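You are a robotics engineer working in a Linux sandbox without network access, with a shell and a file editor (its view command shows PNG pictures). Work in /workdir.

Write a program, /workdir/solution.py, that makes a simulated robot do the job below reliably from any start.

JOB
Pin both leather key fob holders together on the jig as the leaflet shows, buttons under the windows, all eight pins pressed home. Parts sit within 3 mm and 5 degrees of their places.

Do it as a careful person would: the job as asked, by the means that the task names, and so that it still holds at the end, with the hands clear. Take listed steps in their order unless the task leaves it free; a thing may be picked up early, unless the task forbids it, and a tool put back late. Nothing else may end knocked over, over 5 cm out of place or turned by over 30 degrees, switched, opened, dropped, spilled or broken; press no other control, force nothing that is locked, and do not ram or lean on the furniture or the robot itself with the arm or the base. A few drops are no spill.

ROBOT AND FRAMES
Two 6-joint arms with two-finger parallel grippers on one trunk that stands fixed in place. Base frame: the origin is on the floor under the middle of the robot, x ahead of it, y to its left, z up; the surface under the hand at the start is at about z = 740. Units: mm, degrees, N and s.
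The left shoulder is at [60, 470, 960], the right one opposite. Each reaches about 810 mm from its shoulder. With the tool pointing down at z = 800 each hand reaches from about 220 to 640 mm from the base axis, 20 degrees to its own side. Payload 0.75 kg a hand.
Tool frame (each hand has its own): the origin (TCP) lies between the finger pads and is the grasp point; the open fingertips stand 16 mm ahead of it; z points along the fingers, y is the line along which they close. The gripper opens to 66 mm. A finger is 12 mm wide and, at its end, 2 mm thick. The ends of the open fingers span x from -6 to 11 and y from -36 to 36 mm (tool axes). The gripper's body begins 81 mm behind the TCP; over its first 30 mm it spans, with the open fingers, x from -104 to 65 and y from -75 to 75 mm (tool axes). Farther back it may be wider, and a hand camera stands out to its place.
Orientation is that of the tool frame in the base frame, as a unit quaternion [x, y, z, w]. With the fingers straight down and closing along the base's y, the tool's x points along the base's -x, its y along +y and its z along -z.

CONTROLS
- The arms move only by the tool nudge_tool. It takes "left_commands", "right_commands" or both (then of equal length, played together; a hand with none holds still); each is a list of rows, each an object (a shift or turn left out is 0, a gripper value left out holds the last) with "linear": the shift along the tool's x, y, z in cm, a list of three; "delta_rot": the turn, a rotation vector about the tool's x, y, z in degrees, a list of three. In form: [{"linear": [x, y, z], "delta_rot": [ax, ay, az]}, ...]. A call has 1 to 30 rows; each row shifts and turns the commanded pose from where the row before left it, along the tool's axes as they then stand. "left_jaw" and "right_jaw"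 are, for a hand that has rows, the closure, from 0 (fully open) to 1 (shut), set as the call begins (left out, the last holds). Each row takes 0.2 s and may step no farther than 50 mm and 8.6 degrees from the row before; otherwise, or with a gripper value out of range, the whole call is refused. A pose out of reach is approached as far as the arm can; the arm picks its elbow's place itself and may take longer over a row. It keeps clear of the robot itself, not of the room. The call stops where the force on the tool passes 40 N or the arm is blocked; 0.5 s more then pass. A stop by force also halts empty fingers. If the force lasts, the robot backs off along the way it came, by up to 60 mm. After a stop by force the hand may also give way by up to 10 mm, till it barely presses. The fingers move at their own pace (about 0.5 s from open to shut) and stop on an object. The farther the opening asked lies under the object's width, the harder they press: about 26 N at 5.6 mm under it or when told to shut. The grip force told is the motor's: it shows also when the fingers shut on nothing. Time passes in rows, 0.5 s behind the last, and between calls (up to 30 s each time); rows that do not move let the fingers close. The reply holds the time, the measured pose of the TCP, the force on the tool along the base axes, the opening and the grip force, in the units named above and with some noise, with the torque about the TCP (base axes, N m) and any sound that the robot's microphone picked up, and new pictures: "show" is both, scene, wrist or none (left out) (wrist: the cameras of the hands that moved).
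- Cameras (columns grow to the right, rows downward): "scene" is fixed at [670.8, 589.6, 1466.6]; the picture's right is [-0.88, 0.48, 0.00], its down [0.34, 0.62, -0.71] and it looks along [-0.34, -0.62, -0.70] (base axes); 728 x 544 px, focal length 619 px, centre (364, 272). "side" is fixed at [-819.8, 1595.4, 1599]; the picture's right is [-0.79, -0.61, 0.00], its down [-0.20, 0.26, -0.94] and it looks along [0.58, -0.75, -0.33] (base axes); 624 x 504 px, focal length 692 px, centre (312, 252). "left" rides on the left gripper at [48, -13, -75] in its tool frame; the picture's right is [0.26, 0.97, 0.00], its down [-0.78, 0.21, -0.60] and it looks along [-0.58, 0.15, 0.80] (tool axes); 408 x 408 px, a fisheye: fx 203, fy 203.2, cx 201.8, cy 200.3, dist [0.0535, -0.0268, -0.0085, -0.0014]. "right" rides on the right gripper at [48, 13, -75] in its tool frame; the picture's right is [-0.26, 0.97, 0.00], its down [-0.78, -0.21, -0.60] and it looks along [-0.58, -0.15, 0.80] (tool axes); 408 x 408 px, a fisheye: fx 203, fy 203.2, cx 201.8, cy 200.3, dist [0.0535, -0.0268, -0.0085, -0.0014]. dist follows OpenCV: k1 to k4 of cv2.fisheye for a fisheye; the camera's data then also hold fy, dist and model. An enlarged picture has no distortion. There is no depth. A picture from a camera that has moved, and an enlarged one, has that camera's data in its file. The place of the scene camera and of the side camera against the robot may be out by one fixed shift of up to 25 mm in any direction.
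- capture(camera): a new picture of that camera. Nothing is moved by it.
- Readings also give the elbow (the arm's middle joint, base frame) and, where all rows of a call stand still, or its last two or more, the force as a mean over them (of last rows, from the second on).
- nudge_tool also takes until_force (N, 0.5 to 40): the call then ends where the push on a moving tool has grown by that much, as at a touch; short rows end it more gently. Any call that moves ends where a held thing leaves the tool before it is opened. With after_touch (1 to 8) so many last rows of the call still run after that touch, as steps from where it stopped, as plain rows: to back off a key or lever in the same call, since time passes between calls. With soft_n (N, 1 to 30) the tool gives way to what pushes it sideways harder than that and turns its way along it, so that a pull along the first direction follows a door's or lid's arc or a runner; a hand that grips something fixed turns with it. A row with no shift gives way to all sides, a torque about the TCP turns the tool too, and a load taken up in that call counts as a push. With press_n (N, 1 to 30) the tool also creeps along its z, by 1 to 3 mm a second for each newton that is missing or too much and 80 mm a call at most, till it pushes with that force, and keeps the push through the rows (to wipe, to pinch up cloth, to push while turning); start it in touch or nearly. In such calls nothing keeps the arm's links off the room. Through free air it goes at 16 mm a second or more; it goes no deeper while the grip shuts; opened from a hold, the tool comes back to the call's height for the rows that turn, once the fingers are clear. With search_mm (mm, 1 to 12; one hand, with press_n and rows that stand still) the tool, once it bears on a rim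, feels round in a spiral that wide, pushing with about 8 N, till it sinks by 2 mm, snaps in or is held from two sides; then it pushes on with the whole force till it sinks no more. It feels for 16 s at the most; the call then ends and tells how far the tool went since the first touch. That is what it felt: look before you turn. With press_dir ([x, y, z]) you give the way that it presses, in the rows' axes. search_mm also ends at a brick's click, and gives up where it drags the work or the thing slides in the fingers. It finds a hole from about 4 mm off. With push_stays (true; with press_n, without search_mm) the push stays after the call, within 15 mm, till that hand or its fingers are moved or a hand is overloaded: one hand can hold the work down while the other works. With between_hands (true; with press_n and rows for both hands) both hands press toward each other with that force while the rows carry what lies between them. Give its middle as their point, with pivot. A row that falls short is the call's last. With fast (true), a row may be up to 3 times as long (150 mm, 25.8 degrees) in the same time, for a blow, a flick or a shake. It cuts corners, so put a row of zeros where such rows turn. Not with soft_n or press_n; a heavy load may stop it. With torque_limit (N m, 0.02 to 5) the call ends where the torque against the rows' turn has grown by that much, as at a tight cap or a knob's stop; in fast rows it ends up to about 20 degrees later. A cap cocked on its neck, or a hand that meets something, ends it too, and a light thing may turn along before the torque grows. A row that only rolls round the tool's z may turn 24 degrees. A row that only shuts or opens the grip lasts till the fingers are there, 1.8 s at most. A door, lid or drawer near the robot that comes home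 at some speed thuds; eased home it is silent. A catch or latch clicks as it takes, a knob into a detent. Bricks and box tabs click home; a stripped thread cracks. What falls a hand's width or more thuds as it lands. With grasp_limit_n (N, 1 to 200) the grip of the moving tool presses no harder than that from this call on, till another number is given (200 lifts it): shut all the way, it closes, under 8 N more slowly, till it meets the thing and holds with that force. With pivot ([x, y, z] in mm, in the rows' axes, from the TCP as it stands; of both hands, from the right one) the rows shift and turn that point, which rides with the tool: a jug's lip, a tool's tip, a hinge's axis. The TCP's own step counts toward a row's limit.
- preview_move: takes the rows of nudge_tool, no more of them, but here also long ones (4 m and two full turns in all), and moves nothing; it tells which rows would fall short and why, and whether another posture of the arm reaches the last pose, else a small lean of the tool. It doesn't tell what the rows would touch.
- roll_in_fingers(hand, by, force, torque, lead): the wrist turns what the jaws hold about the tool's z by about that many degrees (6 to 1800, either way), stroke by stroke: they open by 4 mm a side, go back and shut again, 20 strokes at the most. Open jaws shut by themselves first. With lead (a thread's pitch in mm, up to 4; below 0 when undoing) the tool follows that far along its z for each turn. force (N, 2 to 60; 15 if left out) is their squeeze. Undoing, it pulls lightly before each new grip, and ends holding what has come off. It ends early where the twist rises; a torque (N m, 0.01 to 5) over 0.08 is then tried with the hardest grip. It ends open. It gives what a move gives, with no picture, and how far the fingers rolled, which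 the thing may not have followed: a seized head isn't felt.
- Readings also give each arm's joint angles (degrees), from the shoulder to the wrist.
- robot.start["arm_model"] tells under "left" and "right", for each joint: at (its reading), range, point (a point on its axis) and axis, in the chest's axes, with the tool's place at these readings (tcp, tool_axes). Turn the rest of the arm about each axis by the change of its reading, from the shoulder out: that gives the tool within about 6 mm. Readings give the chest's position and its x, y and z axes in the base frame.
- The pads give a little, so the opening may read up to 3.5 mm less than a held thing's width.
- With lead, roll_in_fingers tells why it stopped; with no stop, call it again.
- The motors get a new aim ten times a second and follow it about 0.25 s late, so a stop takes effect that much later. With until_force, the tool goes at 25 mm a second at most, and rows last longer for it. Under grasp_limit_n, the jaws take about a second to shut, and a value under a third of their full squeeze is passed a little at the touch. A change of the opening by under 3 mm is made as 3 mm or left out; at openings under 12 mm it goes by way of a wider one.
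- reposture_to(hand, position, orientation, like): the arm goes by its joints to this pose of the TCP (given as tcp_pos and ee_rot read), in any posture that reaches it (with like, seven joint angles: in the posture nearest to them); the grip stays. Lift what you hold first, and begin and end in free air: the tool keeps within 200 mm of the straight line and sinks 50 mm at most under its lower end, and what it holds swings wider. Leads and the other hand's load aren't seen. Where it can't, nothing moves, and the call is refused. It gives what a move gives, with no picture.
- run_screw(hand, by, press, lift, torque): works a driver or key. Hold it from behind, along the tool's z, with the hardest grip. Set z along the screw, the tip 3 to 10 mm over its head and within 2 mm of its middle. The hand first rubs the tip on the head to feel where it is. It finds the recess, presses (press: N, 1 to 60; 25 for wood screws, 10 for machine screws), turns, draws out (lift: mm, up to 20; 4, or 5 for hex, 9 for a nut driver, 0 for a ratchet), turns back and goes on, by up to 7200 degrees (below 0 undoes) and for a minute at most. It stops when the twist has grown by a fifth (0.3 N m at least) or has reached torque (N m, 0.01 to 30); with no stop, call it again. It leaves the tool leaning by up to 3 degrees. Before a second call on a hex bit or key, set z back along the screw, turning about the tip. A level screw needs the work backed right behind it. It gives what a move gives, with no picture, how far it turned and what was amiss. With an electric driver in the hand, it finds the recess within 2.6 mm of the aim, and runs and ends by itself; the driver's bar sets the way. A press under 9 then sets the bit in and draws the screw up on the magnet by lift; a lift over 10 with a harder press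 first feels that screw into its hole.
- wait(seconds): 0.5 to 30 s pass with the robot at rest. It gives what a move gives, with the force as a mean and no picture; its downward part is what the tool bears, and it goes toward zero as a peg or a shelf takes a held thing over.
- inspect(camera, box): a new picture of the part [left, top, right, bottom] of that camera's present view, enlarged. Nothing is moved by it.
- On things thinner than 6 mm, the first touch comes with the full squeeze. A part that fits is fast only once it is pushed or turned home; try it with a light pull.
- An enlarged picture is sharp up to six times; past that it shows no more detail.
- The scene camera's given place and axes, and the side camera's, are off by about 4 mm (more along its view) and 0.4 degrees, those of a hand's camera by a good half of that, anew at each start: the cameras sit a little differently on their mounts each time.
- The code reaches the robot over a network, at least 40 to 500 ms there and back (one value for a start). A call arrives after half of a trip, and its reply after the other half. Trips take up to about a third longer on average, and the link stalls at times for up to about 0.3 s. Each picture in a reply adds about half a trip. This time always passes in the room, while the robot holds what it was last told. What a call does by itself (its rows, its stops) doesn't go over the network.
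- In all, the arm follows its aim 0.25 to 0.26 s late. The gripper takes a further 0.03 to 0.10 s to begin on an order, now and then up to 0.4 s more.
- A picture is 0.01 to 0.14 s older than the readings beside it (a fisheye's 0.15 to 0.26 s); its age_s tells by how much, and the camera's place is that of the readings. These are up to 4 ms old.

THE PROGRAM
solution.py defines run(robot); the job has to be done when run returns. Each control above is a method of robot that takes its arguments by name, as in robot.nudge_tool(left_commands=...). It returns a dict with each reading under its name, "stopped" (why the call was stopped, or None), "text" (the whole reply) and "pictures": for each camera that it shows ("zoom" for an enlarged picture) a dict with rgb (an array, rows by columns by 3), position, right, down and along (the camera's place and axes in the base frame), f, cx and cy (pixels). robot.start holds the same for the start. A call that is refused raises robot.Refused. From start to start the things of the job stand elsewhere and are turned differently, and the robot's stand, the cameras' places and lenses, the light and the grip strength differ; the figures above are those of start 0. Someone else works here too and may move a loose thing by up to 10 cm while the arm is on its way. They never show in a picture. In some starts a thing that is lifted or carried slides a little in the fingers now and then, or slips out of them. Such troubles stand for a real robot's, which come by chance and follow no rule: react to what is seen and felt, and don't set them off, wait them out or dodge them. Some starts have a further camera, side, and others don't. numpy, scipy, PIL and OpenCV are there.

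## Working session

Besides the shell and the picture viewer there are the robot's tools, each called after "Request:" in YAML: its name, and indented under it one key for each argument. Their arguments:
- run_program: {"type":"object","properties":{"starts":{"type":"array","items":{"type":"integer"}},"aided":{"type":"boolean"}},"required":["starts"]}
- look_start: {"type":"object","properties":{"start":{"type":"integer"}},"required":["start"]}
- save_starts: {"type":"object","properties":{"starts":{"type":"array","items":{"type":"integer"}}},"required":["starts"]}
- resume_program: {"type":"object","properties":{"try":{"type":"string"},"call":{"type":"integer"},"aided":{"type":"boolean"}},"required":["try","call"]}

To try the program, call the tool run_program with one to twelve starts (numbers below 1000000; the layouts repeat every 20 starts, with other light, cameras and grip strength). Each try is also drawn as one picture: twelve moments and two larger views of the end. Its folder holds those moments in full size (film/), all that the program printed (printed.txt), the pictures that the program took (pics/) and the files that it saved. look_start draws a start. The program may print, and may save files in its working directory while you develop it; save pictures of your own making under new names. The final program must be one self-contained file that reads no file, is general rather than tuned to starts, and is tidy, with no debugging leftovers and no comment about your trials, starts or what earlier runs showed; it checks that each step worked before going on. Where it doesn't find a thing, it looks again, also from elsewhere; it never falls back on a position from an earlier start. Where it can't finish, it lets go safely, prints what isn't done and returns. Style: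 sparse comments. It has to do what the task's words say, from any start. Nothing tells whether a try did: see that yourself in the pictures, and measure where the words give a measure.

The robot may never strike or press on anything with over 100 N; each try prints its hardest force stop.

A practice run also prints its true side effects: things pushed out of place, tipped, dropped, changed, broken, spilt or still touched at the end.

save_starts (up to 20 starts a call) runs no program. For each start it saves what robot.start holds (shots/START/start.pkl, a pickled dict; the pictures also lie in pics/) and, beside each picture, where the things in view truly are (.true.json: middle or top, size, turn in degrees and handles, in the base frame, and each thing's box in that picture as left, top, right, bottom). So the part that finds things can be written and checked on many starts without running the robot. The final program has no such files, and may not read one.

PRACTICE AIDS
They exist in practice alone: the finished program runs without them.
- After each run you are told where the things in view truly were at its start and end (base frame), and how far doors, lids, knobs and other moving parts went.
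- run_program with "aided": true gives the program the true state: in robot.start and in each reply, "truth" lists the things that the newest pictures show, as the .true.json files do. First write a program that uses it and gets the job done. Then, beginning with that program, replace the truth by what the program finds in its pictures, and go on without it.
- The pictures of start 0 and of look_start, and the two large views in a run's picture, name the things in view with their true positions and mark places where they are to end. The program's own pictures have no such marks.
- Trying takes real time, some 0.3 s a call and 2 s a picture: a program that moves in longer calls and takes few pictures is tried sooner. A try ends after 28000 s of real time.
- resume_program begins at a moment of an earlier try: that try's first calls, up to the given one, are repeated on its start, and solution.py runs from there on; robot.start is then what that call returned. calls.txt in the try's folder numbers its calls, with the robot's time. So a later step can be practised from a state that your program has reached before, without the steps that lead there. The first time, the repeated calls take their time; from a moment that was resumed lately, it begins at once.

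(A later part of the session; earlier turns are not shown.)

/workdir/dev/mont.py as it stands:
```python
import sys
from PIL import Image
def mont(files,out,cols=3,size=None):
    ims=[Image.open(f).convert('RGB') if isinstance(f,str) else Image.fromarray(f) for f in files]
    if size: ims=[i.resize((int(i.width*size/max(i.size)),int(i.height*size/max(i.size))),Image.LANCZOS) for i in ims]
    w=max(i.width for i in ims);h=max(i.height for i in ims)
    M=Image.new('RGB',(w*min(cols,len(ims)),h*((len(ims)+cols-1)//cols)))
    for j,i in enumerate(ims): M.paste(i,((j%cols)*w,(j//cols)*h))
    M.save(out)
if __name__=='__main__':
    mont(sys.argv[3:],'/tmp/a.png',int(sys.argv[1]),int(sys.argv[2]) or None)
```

```bash
cd /workdir; sed -n 639,692p runs/051_start60/dbg.txt | cut -c1-260; echo; grep -n "confirm True" runs/051_start60/dbg.txt | cut -c1-200; echo; sed -n 759,848p runs/051_start100/dbg.txt | cut -c1-240
```

```text
[726] PICK left brass pin at [-171.6  295.3  758.2] head -37 pitch 28.8 head 144 tilt 1 camz 0.0 yz 0.0 w 12.2 open 23.0 cost 16.93 last False
[731]     reg left [ 0.03 -0.33 -0.26  0.    0.07  0.  ] 0.98/127 
[732]     spy [ -7.54  -0.07 -11.09   2.99  -6.34 -12.03] ['0.08/15', '0.40/52', '0.19/16', '0.14/13', '0.26/28', '0.16/20', '0.10/17', '0.18/18', '0.63/83', '0.15/23', '0.09/16', '0.17/18', '0.21/25', '0.24/29', '0.21/26', '0.24/28', '0.17/20', '0.21/22', '0.
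[732] TROUBLE Trying again: the brass pin needs another grasp.
[734] PICK left brass pin at [-179.2  295.3  747.1] head -52 pitch 31.3 head -84 tilt 19 camz -0.3 yz -0.1 w 7.7 open 12.5 cost 26.46 last False
[737]     reg left [-0.1   0.35 -0.62  0.07  0.08 -0.04] 0.78/189 
[738]     spy [-0.35  0.04 -0.1  -2.07  0.82  3.26] ['0.69/123'] o092_spy.jpg
[742]     sink () [ 0.82  1.09 12.54] -> [-0.7   0.88 -0.03] 3 calls [ 5.9   2.89 -0.03]
[744]     reg left [ 0.    0.3  -0.16  0.03  0.06  0.05] 0.79/151 
[745]     spy [ 0.27 -0.2  -0.53 -6.41 -5.31  0.44] ['0.60/109', '0.61/118'] o093_spy.jpg
[745]    steered [0.61 9.4 ] [ 6.7   5.57 -0.15]
[750]     sink (0,) [-0.26  0.44  9.1 ] -> [-0.44  0.76  0.65] 5 calls [4.62 2.11 0.96 0.86 0.65]
[751]     home_in [-0.44  0.76  0.95] -> [-1.2   0.81  0.42] 1 calls None
[752]     jaws 0 0.0 22.8
[753]     jaws 12.5 12.0 0.0
[753] TROUBLE Trying again: the fingers missed the brass pin.
[755] PICK left brass pin at [-179.3  295.1  746.5] head -47 pitch 40.6 head 66 tilt 15 camz 0.0 yz 0.3 w 12.2 open 23.0 cost 24.71 last False
[758]     reg left [ 0.   -0.05 -0.09 -0.03  0.05  0.02] 0.94/121 
[759]     spy [ 2.61  0.65 -4.59 11.19  2.45 -5.86] ['0.56/53', '0.82/66'] o094_spy.jpg
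[759] TROUBLE Trying again: the brass pin needs another grasp.
[761] PICK right brass pin at [-176.5   11.7  747. ] head 80 pitch 12.2 head -48 tilt 16 camz -0.0 yz -0.3 w 12.2 open 20.0 cost 39.64 last False
[766]     reg right [ 0.11  0.11  0.63  0.01 -0.07  0.01] 0.68/186 
[767]     spy [-0.19 -0.39 -2.84 -7.35 -1.21 11.3 ] ['0.76/138'] o095_spy.jpg
[767] TROUBLE Trying again: the brass pin needs another grasp.
[769] PICK left brass pin at [-176.6  295.8  741.9] head -57 pitch 30.3 head 66 tilt 9 camz -0.1 yz 0.2 w 12.2 open 20.0 cost 41.51 last False
[774]     reg left [-0.09  0.15 -0.21 -0.01  0.09  0.09] 0.96/104 
[775]     spy [ 0.24  0.94 -0.54  1.46  0.18 -1.13] ['0.77/78'] o096_spy.jpg
[778]     sink () [-0.87 -0.81 13.55] -> [-0.32  0.69 -0.26] 3 calls [ 6.28  3.05 -0.26]
[780]     reg left [-0.03 -0.11 -0.   -0.03  0.04  0.02] 0.94/89 
[781]     spy [ 0.7   0.35 -0.41  0.62  0.3  -0.14] ['0.83/59'] o097_spy.jpg
[781]    steered [ 1.16 22.1 ] [-1.81 -0.2   0.51]
[785]     sink (0,) [-1.05  0.28 21.8 ] -> [-0.22 -1.02 14.9 ] 4 calls [15.38 14.98 14.9  14.9 ]
[786]       truth stitching pin [299. 249. 751.] yaw -156.0 tilt 104
[786]   !! stopped in row 3 (left hand): the force on the tool passed its limit at 51 N (the readings are from after the stop); the commanded pose is now the measured one ['stopped in row 3 (left hand): the force on the tool passed its limit at 51 N (the readi
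[786] TROUBLE Trying again: the left hand met something.
[788] DRAG ['brass pin at [-175.7  297.   740.9] head -58 pitch 28.3', 'brass pin at [-176.7   11.4  744.1] head 91 pitch 5.0', 'brass pin at [-177.2   60.4  746.1] head -72 pitch -0.0']
[791]     reg left [0.14 0.34 0.22 0.04 0.05 0.11] 0.71/206 
[792]     spy [-0.14  0.32 -0.02  0.01  0.01 -0.69] ['0.79/108'] o098_spy.jpg
[793]     jaws 0 0.0 25.4
[797]     sink () [ 0.34 -0.26 17.82] -> [ 0.38 -0.12  0.09] 4 calls [9.55 4.97 1.32 0.09]
[798]       trim 2.5 [ 0.24  0.53 -0.19]
[799]       trim 2.5 [ 0.24  0.44 -0.18]
[800]       trim 2.5 [ 3.52  1.56 -0.19]
[801]       truth stitching pin [292. -10. 746.] yaw -175.0 tilt 90
[801]       truth stitching pin [294.  11. 746.] yaw -163.0 tilt 90
[801]       trim 2.5 [1.13 0.81 0.2 ]
[802]       truth stitching pin [291. -10. 746.] yaw -169.0 tilt 90
[802]       truth stitching pin [291.  10. 746.] yaw -163.0 tilt 90
[802]       trim 2.5 [-1.23  0.34 -0.4 ]
[804]     jaws 40 40.0 0.1
[806]     reg left [ 0.2   0.11  0.28 -0.01  0.02  0.04] 0.60/154 
[807]     spy [-5.73 -1.9  -0.13  0.05  0.02 -0.44] ['0.73/97', '0.74/98', '0.74/99', '0.74/99'] o099_spy.jpg
[807] DRAGGED ['brass pin at [-175.7  297.   740.9] head -58 pitch 28.3', 'brass pin at [-176.7   11.4  744.1] head 91 pitch 5.0', 'brass pin at [-183.    58.9  746.1] head -73 pitch -0.0'] left head 179 tilt 10 camz 0.2 yz 0.0
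[807] PICK right brass pin at [-183.    58.9  746.1] head -73 pitch -0.0 head 107 tilt 15 camz -0.3 yz -0.0 w 12.2 open 17.0 cost 18.91 last False

6:[12]  confirm True black remote at [ 87.6 -41.4 760.7] rot [-0.  -0.2 94. ] 0.98/110 o004_conf.jpg
7:[13]  confirm True brass pin at [-171.6  295.3  758.2] head -37 pitch 28.8 0.75/45 o005_conf.jpg
8:[14]  confirm True brass pin at [ 63.6  45.4 758.1] head -52 pitch -0.0 0.91/51 o006_conf.jpg
9:[15]  confirm True brass pin at [110.4 195.2 759.2] head -92 pitch 10.0 0.79/69 o007_conf.jpg
12:[19]  confirm True brass pin at [-176.5   11.7  747. ] head 80 pitch 12.2 0.64/46 o009_conf.jpg
13:[20]  confirm True brass pin at [-177.2   60.4  746.1] head -72 pitch -0.0 0.77/44 o010_conf.jpg
14:[21]  confirm True brass pin at [-115.1  -50.4  758.1] head -3 pitch -0.0 0.54/34 o011_conf.jpg
17:[25]  confirm True blue remote at [-106.8 -175.9  760.9] rot [  0.1   0.3 -68.7] 0.93/138 o013_conf.jpg
25:[39]  confirm True brass pin at [-182.9 -316.5  746.1] head 89 pitch 0.0 0.70/50 o017_conf.jpg
26:[40]  confirm True brass pin at [ 132.9 -328.8  746.1] head 78 pitch -0.0 0.68/56 o018_conf.jpg

[844] PICK left brass pin at [-177.4   11.2  746.1] head 88 pitch 0.1 head -79 tilt 29 camz -0.3 yz 0.4 w 12.2 open 20.0 cost 43.69 last False
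[850]     reg left [-0.23 -0.12  0.02 -0.02  0.   -0.04] 0.74/240 
[851]     spy [ 0.22  0.08 -0.1   0.44 -0.01  1.32] ['0.76/131'] o107_spy.jpg
[855]     sink () [-1.85 -2.75 16.85] -> [-0.49  0.34  0.35] 4 calls [9.58 4.42 1.76 0.35]
[857]     reg left [ 0.06 -0.01  0.16 -0.03  0.01  0.04] 0.69/188 
[858]     spy [-0.06 -0.26  0.01  0.48 -0.   -0.19] ['0.85/152'] o108_spy.jpg
[858]    steered [ 1.04 22.08] [-1.69 -0.33 -1.14]
[861]       truth stitching pin [298.  12. 746.] yaw -161.0 tilt 90
[863]       truth stitching pin [425. -69. 802.] yaw -176.0 tilt 0
[863]     sink (0,) [-0.44  0.91 21.78] -> [ 0.53 -0.76  3.25] 5 calls [11.13  6.69  2.99  3.42  3.25]
[864]       truth stitching pin [295. -10. 746.] yaw 180.0 tilt 90
[873]     home_in [ 0.53 -0.76  3.55] -> [ 0.63 -1.74  3.33] 10 calls None
[874]       truth stitching pin [297. -18. 745.] yaw -173.0 tilt 89
[874]       truth stitching pin [295.  14. 746.] yaw -171.0 tilt 90
[874]     jaws 0 0.0 22.5
[875]       truth stitching pin [292. -18. 746.] yaw 177.0 tilt 90
[875]     jaws 20.0 19.7 0.1
[875] TROUBLE Trying again: the fingers missed the brass pin.
[877] PICK left brass pin at [-177.2   11.   746. ] head 90 pitch 1.0 head -78 tilt 28 camz -0.3 yz 0.4 w 12.2 open 20.0 cost 46.32 last False
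[880]     reg left [-0.24 -0.07 -0.04  0.01 -0.03 -0.09] 0.72/239 
[881]     spy [-1.5  -7.58  0.01  0.37  0.09 -3.39] ['0.84/130'] o109_spy.jpg
[887]     sink () [-0.73 -0.36 11.55] -> [-0.43 -0.07  0.54] 5 calls [3.5  1.06 1.02 1.   0.54]
[889]     reg left [ 0.02 -0.14  0.53 -0.03 -0.01 -0.  ] 0.73/194 
[890]     spy [-0.09 -0.19 -0.01  0.38 -0.02 -0.23] ['0.84/150'] o110_spy.jpg
[890]    steered [ 0.3  23.27] [0.46 0.4  0.01]
[892]       truth stitching pin [294. -18. 746.] yaw 177.0 tilt 90
[894]       truth stitching pin [293. -18. 746.] yaw 175.0 tilt 90
[895]     sink (0,) [-0.01 -0.28 22.97] -> [-0.05 -0.61  1.5 ] 5 calls [13.95  8.27  5.14  3.32  1.5 ]
[900]     home_in [-0.05 -0.61  1.8 ] -> [-0.4   0.    1.15] 5 calls None
[901]       truth stitching pin [298. -22. 748.] yaw 157.0 tilt 96
[901]       truth stitching pin [297.  14. 746.] yaw -160.0 tilt 90
[901]     jaws 0 9.5 28.9
[902]       truth stitching pin [299. -24. 746.] yaw 163.0 tilt 90
[902]   !! stopped in row 3 (left hand): the held thing left the tool; the commanded pose is now the measured one ['stopped in row 3 (left hand): the held thing left the tool; the commanded pose is now the measured one']
[902] STOP brass pin [-135.   81.  758.] head -92 tilt 36 camz -0.6 yz -0.0
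[905]     reg left [-0.31 -0.22  0.5  -0.03  0.03 -0.  ] 0.59/158 
[906]     HOLDFAIL [0. 0. 0. 0. 0. 0.] 0.01/1 gap 0.0 o111_hold.jpg
[906] TROUBLE Trying again: the brass pin has slipped out of the fingers.
[908]   hover left [-155.   81.  960.]
[911]     reg left [-0.01  0.3   1.04  0.04 -0.13 -0.  ] 0.82/567 
[912]  confirm True brass pin at [-175.4   -1.2  746.8] head 73 pitch 9.6 0.73/76 o112_conf.jpg
[912] PICK left brass pin at [-175.4   -1.2  746.8] head 73 pitch 9.6 head -48 tilt 25 camz -0.1 yz -0.4 w 12.2 open 26.0 cost 39.29 last False
[916]     reg left [ 0.27 -0.09  0.56 -0.05 -0.03  0.04] 0.71/238 
[917]     spy [ 0.78 -0.72 -1.91 -3.2   0.42  3.31] ['0.67/79'] o113_spy.jpg
[921]     sink () [ 0.97  2.07 12.62] -> [-0.35  0.61 -0.74] 3 calls [ 6.    1.88 -0.74]
[923]     reg left [-0.05 -0.18  0.41 -0.02 -0.01 -0.01] 0.76/220 
[924]     spy [ 0.2  -0.01 -0.38  0.24  0.05 -0.95] ['0.80/67'] o114_spy.jpg
[924]    steered [ 0.62 22.  ] [0.63 0.37 1.19]
[926]       truth stitching pin [300. -24. 746.] yaw 167.0 tilt 90
[929]     sink (0,) [-0.44  0.16 21.7 ] -> [ 0.   -0.7   3.26] 5 calls [11.28  5.13  3.26  3.26  3.26]
[939]     home_in [ 0.   -0.7   3.56] -> [ 0.21 -0.99  3.56] 10 calls None
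[940]       truth stitching pin [301. -40. 746.] yaw 169.0 tilt 90
[940]     jaws 0 0.0 22.2
[941]       truth plain shell [463.  21. 783.] yaw 0 tilt 0
[941]       truth car remote [463.  20. 791.] yaw 0 tilt 0
[941]       truth ring welt [447.  20. 790.] yaw 0 tilt 0
[941]       truth window shell [463.  20. 798.] yaw 0 tilt 0
[941]       truth plain shell [463. -92. 783.] yaw 0 tilt 0
[941]       truth car remote [463. -91. 791.] yaw 0 tilt 0
[941]       truth ring welt [447. -91. 790.] yaw 0 tilt 0
[941]       truth window shell [463. -91. 798.] yaw 0 tilt 0
[941]       truth stitching pin [330. -51. 758.] yaw -130.0 tilt 90
[941]       truth stitching pin [427. -70. 802.] yaw -176.0 tilt 0
[941]       truth stitching pin [500.  -1. 802.] yaw 176.0 tilt 0
[941]       truth stitching pin [499.  42. 802.] yaw 116.0 tilt 0
[941]       truth stitching pin [500. -70. 802.] yaw 168.0 tilt 0
[941]       truth stitching pin [ 500. -113.  802.] yaw -165.0 tilt 0
[941]     jaws 26.0 25.2 0.1
[941] TROUBLE Trying again: the fingers missed the brass pin.
[943] PICK right brass pin at [-177.3   60.5  746.1] head -72 pitch -0.1 head 77 tilt 25 camz 0.1 yz 0.4 w 12.2 open 20.0 cost 40.14 last False
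[949]     reg right [-1.33  1.02  0.12  0.16  0.17 -0.09] 0.71/243 
[950]     spy [-1.97  3.06 -0.06 -0.1  -0.03  1.22] ['0.81/60'] o115_spy.jpg
[952]     sink () [-0.94 -0.96 14.27] -> [-0.6  -1.    0.04] 2 calls [4.45 0.04]
[954]     reg right [-0.07  0.43  0.56  0.07 -0.06  0.04] 0.70/222 
[955]     spy [-0.03  0.06 -0.03 -0.05 -0.02 -0.08] ['0.86/63'] o116_spy.jpg
[955]    steered [ 0.57 22.74] [ 0.12  0.09 -0.82]
[957]       truth stitching pin [297.  16. 746.] yaw -159.0 tilt 90
[958]       truth stitching pin [298.  16. 747.] yaw -158.0 tilt 94
[960]     sink (0,) [-0.37 -0.41 22.44] -> [-0.62 -1.17  1.31] 5 calls [10.9   4.56  1.51  1.32  1.31]
[961]       truth stitching pin [298.  17. 749.] yaw -157.0 tilt 98
[962]     home_in [-0.62 -1.17  1.61] -> [-0.72 -0.98  0.62] 2 calls None
[963]       truth stitching pin [301.  21. 750.] yaw -144.0 tilt 104
[963]     jaws 0 9.5 29.5
[964]       truth stitching pin [302.  24. 751.] yaw -148.0 tilt 105
[964]   !! stopped in row 3 (right hand): the held thing left the tool; the commanded pose is now the measured one ['stopped in row 3 (right hand): the held thing left the tool; the commanded pose is now the measured one']
[964] STOP brass pin [-135.   41.  758.] head 90 tilt 27 camz 0.5 yz 0.0
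[967]     reg right [-1.55  0.79  0.15  0.06  0.26 -0.04] 0.67/212 
[968]     HOLDFAIL [0. 0. 0. 0. 0. 0.] 0.02/1 gap 0.0 o117_hold.jpg
[968] TROUBLE Trying again: the brass pin has slipped out of the fingers.
[970]   hover right [-157.   42.  960.]
```

```bash
cd /workdir; cat src/b_model.py
```

```text
# ---------------------------------------------------------------- the kit's shapes

# Colours as a share of the board's.
COLOURS = {
    "board": (1, 1, 1), "table": (.5, .6, .52), "wood": (.78, .6, .42), "ply": (.7, .55, .35),
    "nest": (.7, .72, .77), "label": (.33, .4, .55), "tan": (1, .76, .49), "green": (.28, .41, .31),
    "brown": (.6, .42, .33), "rack": (.97, .72, .48), "black": (.2, .2, .2), "blue": (.26, .33, .5),
    "red": (1.15, .4, .3), "white": (1.25, 1.25, 1.25), "brass": (.8, .6, .24), "steel": (.85, .85, .85),
    "finger": (.15, .15, .15), "paper": (1.35, 1.3, 1.2)}
LOG_COLOUR = {name: np.log(c) for name, c in COLOURS.items()}

TABLE_Z, BOARD_Z, NEST_Z, NEST_Y = 740.0, 752.0, 784.0, 56.0
BOARD_X, BOARD_Y = (-165.0, 115.0), 380.0
HOLES = [(x, y) for x in (36.5, -36.5) for y in (21.5, -21.5)]
FLANGE, WELT = 2.5, 5.0
LAYERS = {"plain shell": 1.2, "remote": 6.8, "welt": 3.4, "window shell": 8.7}
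LEATHER = {1: "tan", -1: "green"}
REMOTE = {1: "black", -1: "blue"}
PIN_RADIUS, PIN_TOP, PIN_COLLAR, PIN_TIP = 6.1, 6.5, -16.0, -34.5
PAD = np.array([3.5, 0.0, 16.0])  # middle of the fingertips' ends, in tool axes


def planes_of(points):
    eq = ConvexHull(points).equations
    eq = eq[np.unique(np.round(eq, 3) + 0.0, axis=0, return_index=True)[1]]
    return eq[:, :3], -eq[:, 3]


def prism(a, b, r, z0, z1, centre=(0, 0)):
    return np.vstack([outline(a, b, r, z0, centre, 3), outline(a, b, r, z1, centre, 3)])


class Solid:
    """A convex piece, perhaps with a convex pocket. A smooth one is seen by its silhouette."""

    def __init__(self, points, colour, pocket=None, smooth=False):
        self.points, self.colour, self.smooth = np.array(points, float), colour, smooth
        self.normals, self.offsets = planes_of(self.points)
        self.pocket = None if pocket is None else planes_of(pocket)
        self.centre = (self.points.min(0) + self.points.max(0)) / 2
        self.radius = np.linalg.norm(self.points - self.centre, axis=1).max()

    def hit(self, origin, rays):
        """Distance along each ray to this solid (inf for a miss) and the normal there."""
        near, far, face, _ = clip_rays(self.normals, self.offsets, origin, rays)
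        normal = self.normals[face]
        if self.pocket is not None:
            p_near, p_far, _, p_face = clip_rays(*self.pocket, origin, rays)
            inside = (p_near < near) & (p_far > near)
            near = np.where(inside, p_far, near)
            normal = np.where(inside[:, None], -self.pocket[0][p_face], normal)
        return np.where((near < far) & (near > 0), near, np.inf), normal


def clip_rays(normals, offsets, origin, rays):
    slope = rays @ normals.T
    slope[np.abs(slope) < 1e-9] = 1e-9
    t = (offsets - normals @ origin) / slope
    entering, leaving = np.where(slope < 0, t, -np.inf), np.where(slope > 0, t, np.inf)
    i, j, rows = entering.argmax(1), leaving.argmin(1), np.arange(len(rays))
    return entering[rows, i], leaving[rows, j], i, j


class Shape:
    """Solids, and the lines on them that show as edges. A line with an ink encloses a flat mark.

    The bulk, where given, is what the hands keep off in place of the solids.
    """

    def __init__(self):
        self.solids, self.lines, self.bulk = [], [], None

    def add(self, solid):
        self.solids.append(solid)
        return self

    def line(self, loop, ink=None, step=1.0):
        points, directions = along_loop(loop, step)
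        self.lines.append((points, directions, ink, np.linalg.norm(np.ptp(loop, axis=0))))
        return self

    def block(self, a, b, r, z0, z1, colour, centre=(0, 0), pocket=None, foot=True, step=1.0):
        cut = None if pocket is None else prism(*pocket[:3], pocket[3], z1 + 1, centre)
        self.add(Solid(prism(a, b, r, z0, z1, centre), colour, cut))
        self.line(outline(a, b, r, z1, centre), step=step)
        if foot:
            self.line(outline(a, b, r, z0, centre), step=step)
        if pocket is not None:
            self.line(outline(*pocket[:3], z1, centre), step=step)
        return self

    def holes(self, places, z, colour, r=1.6):
        for place in places:
            self.line(ring(r, z, place), LOG_COLOUR[colour] - 0.8, 0.5)
        return self


def platform_shape():
    return Shape().add(Solid(box((-300, 205), (-620, 620), (TABLE_Z, 845)), "finger"))


def board_shape():
    middle, half = sum(BOARD_X) / 2, (BOARD_X[1] - BOARD_X[0]) / 2
    s = Shape().add(Solid(prism(700, 900, 0, TABLE_Z - 20, TABLE_Z), "table"))
    s.block(half, BOARD_Y, 0, BOARD_Z - 0.3, BOARD_Z, "board", (middle, 0), foot=False, step=3)
    s.bulk = s.solids[1:]
    return s.add(Solid(prism(half, BOARD_Y, 0, TABLE_Z, BOARD_Z - 0.3, (middle, 0)), "ply"))


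def rack_shape():
    s = Shape().block(12, 74, 0, 0, 21.2, "rack", foot=False, step=2)
    return s.holes([(0, y) for y in (-57, -19, 19, 57)], 21.2, "rack", 1.7)


def rests_shape():
    """The blocks that the leather parts lie on at first."""
    s = Shape()
    for k in (1, -1):
        s.block(20, 12, 0, BOARD_Z, 759, "rack", (35, 155.3 * k), foot=False, step=2)
        for x, y in ((-1.5, 243.3), (71.5, 243.3), (-1.5, 331.3), (71.5, 331.3)):
            s.block(4, 14.7, 0, BOARD_Z, 759, "rack", (x, y * k), foot=False, step=2)
    return s


def jig_shape():
    """Its origin lies between the nests, level with their tops."""
    s = Shape().block(60, 100, 0, -31, -27.5, "black", (-6, 0), step=2)
    s.add(Solid(np.vstack([prism(58.6, 98.6, 0, -27.5, -16, (-6, 0)), outline(57, 97, 0, -14.2, (-6, 0))]),
                "wood", smooth=True))
    s.line(outline(5.2, 18.4, 0, -13.7, (-56, 0)), LOG_COLOUR["label"])
    for y in (NEST_Y, -NEST_Y):
        s.block(44, 29, 10, -14, 0, "nest", (0, y), (32.8, 21.3, 8, -6.5))
        s.holes([(hx, y + hy) for hx, hy in HOLES], 0, "nest", 1.5)
    return s


def plain_shape(colour):
    s = Shape().block(44, 29, 10, 0, FLANGE, colour, pocket=(29.7, 18.2, 7, -3.3))
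    boss = np.vstack([prism(32.25, 20.75, 8, -4.5, 0), outline(30.75, 19.25, 7, -6, n=3)])
    s.add(Solid(boss, colour, prism(29.7, 18.2, 7, -3.3, 1)))
    return s.holes(HOLES, FLANGE, colour)


def welt_shape():
    s = Shape().block(44, 29, 10, 0, WELT, "brown", pocket=(29.7, 18.2, 7, -1))
    s.block(8, 7, 3, 0, WELT, "brown", (-48, 0)).holes(HOLES, WELT, "brown")
    s.bulk = s.solids + [Solid(prism(13, 13, 13, 1, WELT, (-64, 0)), "steel")]
    return s


def window_shape(colour):
    s = Shape().block(44, 29, 10, 0, FLANGE, colour).holes(HOLES, FLANGE, colour)
    dome = np.vstack([prism(32.25, 20.75, 8, FLANGE, 10), outline(30.25, 18.75, 7, 12, n=3)])
    s.add(Solid(dome, colour, prism(8.1, 13, 4, 0, 13, (14.8, 0))))
    return s.line(outline(8.1, 13, 4, 11.7, (14.8, 0)))


def remote_shape(colour):
    body = [outline(22.1 + 6.9 * math.cos(t), 10.5 + 6.9 * math.cos(t), 0.7 + 6.9 * math.cos(t),
                    side * (2 + 6.9 * math.sin(t)), n=5)
            for side in (1, -1) for t in np.radians(np.linspace(0, 90, 6))]
    s = Shape().add(Solid(np.vstack(body), colour, smooth=True))
    for y, ink in ((5.67, "red"), (-5.67, "white")):
        s.line(outline(5.05, 4.6, 2.4, 9.6, (14.6, y)), LOG_COLOUR[ink], 0.7)
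    return s


def pin_shape():
    """Its z runs from the tip to the head, its origin is the middle of the head."""
    s = Shape()
    head = [(5.15, PIN_TOP), (6, 5.5), (PIN_RADIUS, 4.5), (PIN_RADIUS, -4.8), (5.7, -5.8), (2.8, -7.7)]
    for colour, profile in (("brass", head), ("brass", [(2.75, -7.7), (2.75, -11.9)]),
                            ("brass", [(2.75, -11.9), (3.85, -13.7), (3.85, PIN_COLLAR)]),
                            ("steel", [(1.12, PIN_COLLAR), (1.12, -29.7), (0.12, PIN_TIP)])):
        s.add(Solid(np.vstack([ring(r, z, n=20) for r, z in profile]), colour, smooth=True))
    return s


def leaflet_shape():
    """Its origin is the middle of its lower edge."""
    lean = pose(R=rot_y(30))
    s = Shape().add(Solid(apply(lean, box((0, 2), (-218, 218), (0, 291))), "paper"))
    s.line(apply(lean, [[0, -218, 0], [0, 218, 0], [0, 218, 291], [0, -218, 291]]), step=4)
    s.bulk = [Solid(apply(lean, box((-14, 2), (-235, 235), (-10, 310))), "paper")]
    return s


def box(xs, ys, zs):
    return np.array([[x, y, z] for x in xs for y in ys for z in zs], float)


def finger_shape(side):
    """In tool axes, for shut jaws; the first solid is the wedge that grips."""
    def section(back):
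        return box((PAD[0] + 5 + 0.2 * back, PAD[0] - 5 - 0.35 * back),
                   (side * (0.1 * back - 0.13), side * (1.5 + 0.455 * back)), [PAD[2] - back])
    s = Shape().add(Solid(np.vstack([section(0), section(62)]), "finger", smooth=True))
    knuckle = [[20 + 11.5 * math.cos(t), side * y, -53 + 11.5 * math.sin(t)] for t in np.arange(10) * np.pi / 5
               for y in (7, 34)]
    return s.add(Solid(np.vstack([knuckle, box((-29, 27), (side * 6, side * 34), (-48, -80))]), "finger"))


def palm_shape(side):
    s = Shape().add(Solid(box((-24, 27), (-77, 77), (-78, -104)), "finger"))
    s.add(Solid(box((-35, 35), (-35, 35), (-104, -230)), "finger"))
    s.add(Solid([[x, y, z] for y in (-28, 28) for x, z in ((-107, -96), (-122, -124), (-80, -146), (-20, -130),
                                                           (-20, -100))], "finger"))
    return s.add(Solid(box((27, 64), (-13 * side - 13, -13 * side + 13), (-70, -100)), "finger"))


class Body:
    def __init__(self, kind, shape, place, side=0):
        self.kind, self.shape, self.pose, self.side = kind, shape, place, side

    def __str__(self):
        return f"{self.shape.solids[0].colour} {self.kind}"

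    @property
    def at(self):
        return self.pose[:3, 3]


def corners_of(body, margin=0.0):
    points = np.vstack([solid.points for solid in body.shape.solids])
    return apply(body.pose, box(*zip(points.min(0) - margin, points.max(0) + margin)))


def surface_of(solids, step=1.5):
    points = []
    for solid in solids:
        for corner in solid.points[ConvexHull(solid.points).simplices]:
            n = int(np.ptp(corner, axis=0).max() / step) + 1
            a, b = np.triu_indices(n + 1)
            points.append(np.column_stack([a, b - a, n - b]) / n @ corner)
    return np.vstack(points)


# ---------------------------------------------------------------- keeping clear

MARGINS = np.array([1, 2, 3, 5, 8, 12, 18, 26])


@functools.lru_cache(None)
def rind_of(shape):
    points = surface_of(shape.solids)
    return points[np.unique(np.floor(points / 2.5), axis=0, return_index=True)[1]]


@functools.lru_cache(None)
def skin_of(shape):
    """Points over a part of the hand, closer together near the fingertips, each with its margin's number."""
    points = surface_of(shape.solids)
    level = np.searchsorted(MARGINS, np.minimum(0.4 + 0.06 * np.linalg.norm(points - PAD, axis=1), 8))
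    cells = np.column_stack([np.floor(points / (1.2 + 1.3 * MARGINS[level])[:, None]), level])
    order = np.argsort(-np.linalg.norm(points - points.mean(0), axis=1))
    keep = order[np.unique(cells[order], axis=0, return_index=True)[1]]
    return points[keep], level[keep]


@functools.lru_cache(200)
def relief_of(solid, place):
    """The cells of the terrain that a solid may cover, and its height over each."""
    M = np.reshape(place, (4, 4))
    corners = apply(M, solid.points)[:, :2] - Terrain.CORNER
    low, high = np.clip([corners.min(0), corners.max(0) + 2], 0, Terrain.SIZE).astype(int)
    cells, sky = np.s_[low[0]:high[0], low[1]:high[1]], M[:3, 3] + 1e6 * UP
    aside = np.mgrid[cells].reshape(2, -1).T + (Terrain.CORNER - sky[:2])
    rays = np.column_stack([aside, np.full(len(aside), -1e6)])
    depth = solid.hit(apply(inv(M), sky), rays @ M[:3, :3] / 1e6)[0]
    return cells, (sky[2] - depth).reshape(high - low)


class Terrain:
    """The height of whatever stands at each place, as it is and grown by a range of margins."""
    CORNER, SIZE = np.array([0, -700]), (900, 1400)

    def __init__(self, bodies):
        self.height = np.full(self.SIZE, TABLE_Z, np.float32)
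        for body in bodies:
            for solid in body.shape.bulk or body.shape.solids:
                cells, height = relief_of(solid, tuple(body.pose.flat))
                self.height[cells] = np.maximum(self.height[cells], height)

    def grown(self):
        maps = [self.height]
        for step in np.diff(MARGINS, prepend=0):
            maps.append(cv2.dilate(maps[-1], cv2.getStructuringElement(cv2.MORPH_ELLIPSE, (2 * step + 1,) * 2)))
        return np.array(maps[1:])

    def under(self, points, level=None):
        cell = np.clip(np.rint(points[..., :2] - self.CORNER).astype(int), 0, np.array(self.SIZE) - 1)
        i, j = cell[..., 0], cell[..., 1]
        return self.height[i, j] if level is None else self.grown[level, i, j]

    def clearance(self, arm, T, opening, wider=0, load=()):
        """How far the hand at each pose may sink before it comes within its margins of something."""
        parts = [skin_of(body.shape) for body in arm.fingers + [arm.palm]]
        parts.append((np.reshape(load, (-1, 3)), np.full(len(load), 2)))
        points, level = (np.concatenate(a) for a in zip(*parts))
        spread = np.repeat([f.side / 2 for f in arm.fingers] + [0, 0], [len(part[0]) for part in parts])
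        opening, gaps = np.broadcast_to(opening, len(T)), [np.zeros(0)]
        for k in range(0, len(T), 200):
            M = T[k:k + 200]
            X = points @ np.swapaxes(M[:, :3, :3], 1, 2) + M[:, None, :3, 3]
            X += np.outer(opening[k:k + 200], spread)[..., None] * M[:, None, :3, 1]
            gaps.append((X[..., 2] - self.under(X, np.minimum(level + wider, 7)) - 0.6 * MARGINS[level]).min(1))
        return np.concatenate(gaps)
```

```bash
cd /workdir; ls -ld --time-style=full-iso runs/049_start60 runs/050_start77 runs/051_*; ls -l --time-style=full-iso solution.py runs/051_start60/film.png; tail -1 runs/051_start60/dbg.txt; cp /tmp/solution_049.py solution.py; python dev/mont.py 3 520 runs/051_start60/o09[1-7]*.jpg runs/051_start100/o11[34]*.jpg
```

```text
drwxr-xr-x 4 agent agent 4096 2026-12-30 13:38:15.346344164 +0000 runs/049_start60
drwxr-xr-x 4 agent agent 4096 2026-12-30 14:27:52.498452976 +0000 runs/050_start77
drwxr-xr-x 4 agent agent 4096 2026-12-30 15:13:15.950552516 +0000 runs/051_start100
drwxr-xr-x 4 agent agent 4096 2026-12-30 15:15:33.178557532 +0000 runs/051_start60
drwxr-xr-x 4 agent agent 4096 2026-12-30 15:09:52.162545068 +0000 runs/051_start80
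-rw-r--r-- 1 agent agent 1099170 1970-01-01 00:00:00.000000000 +0000 runs/051_start60/film.png
-rw-r--r-- 1 agent agent  114585 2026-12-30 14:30:14.230695693 +0000 solution.py
[1323] END cpu 90.01 t 2363.1
```

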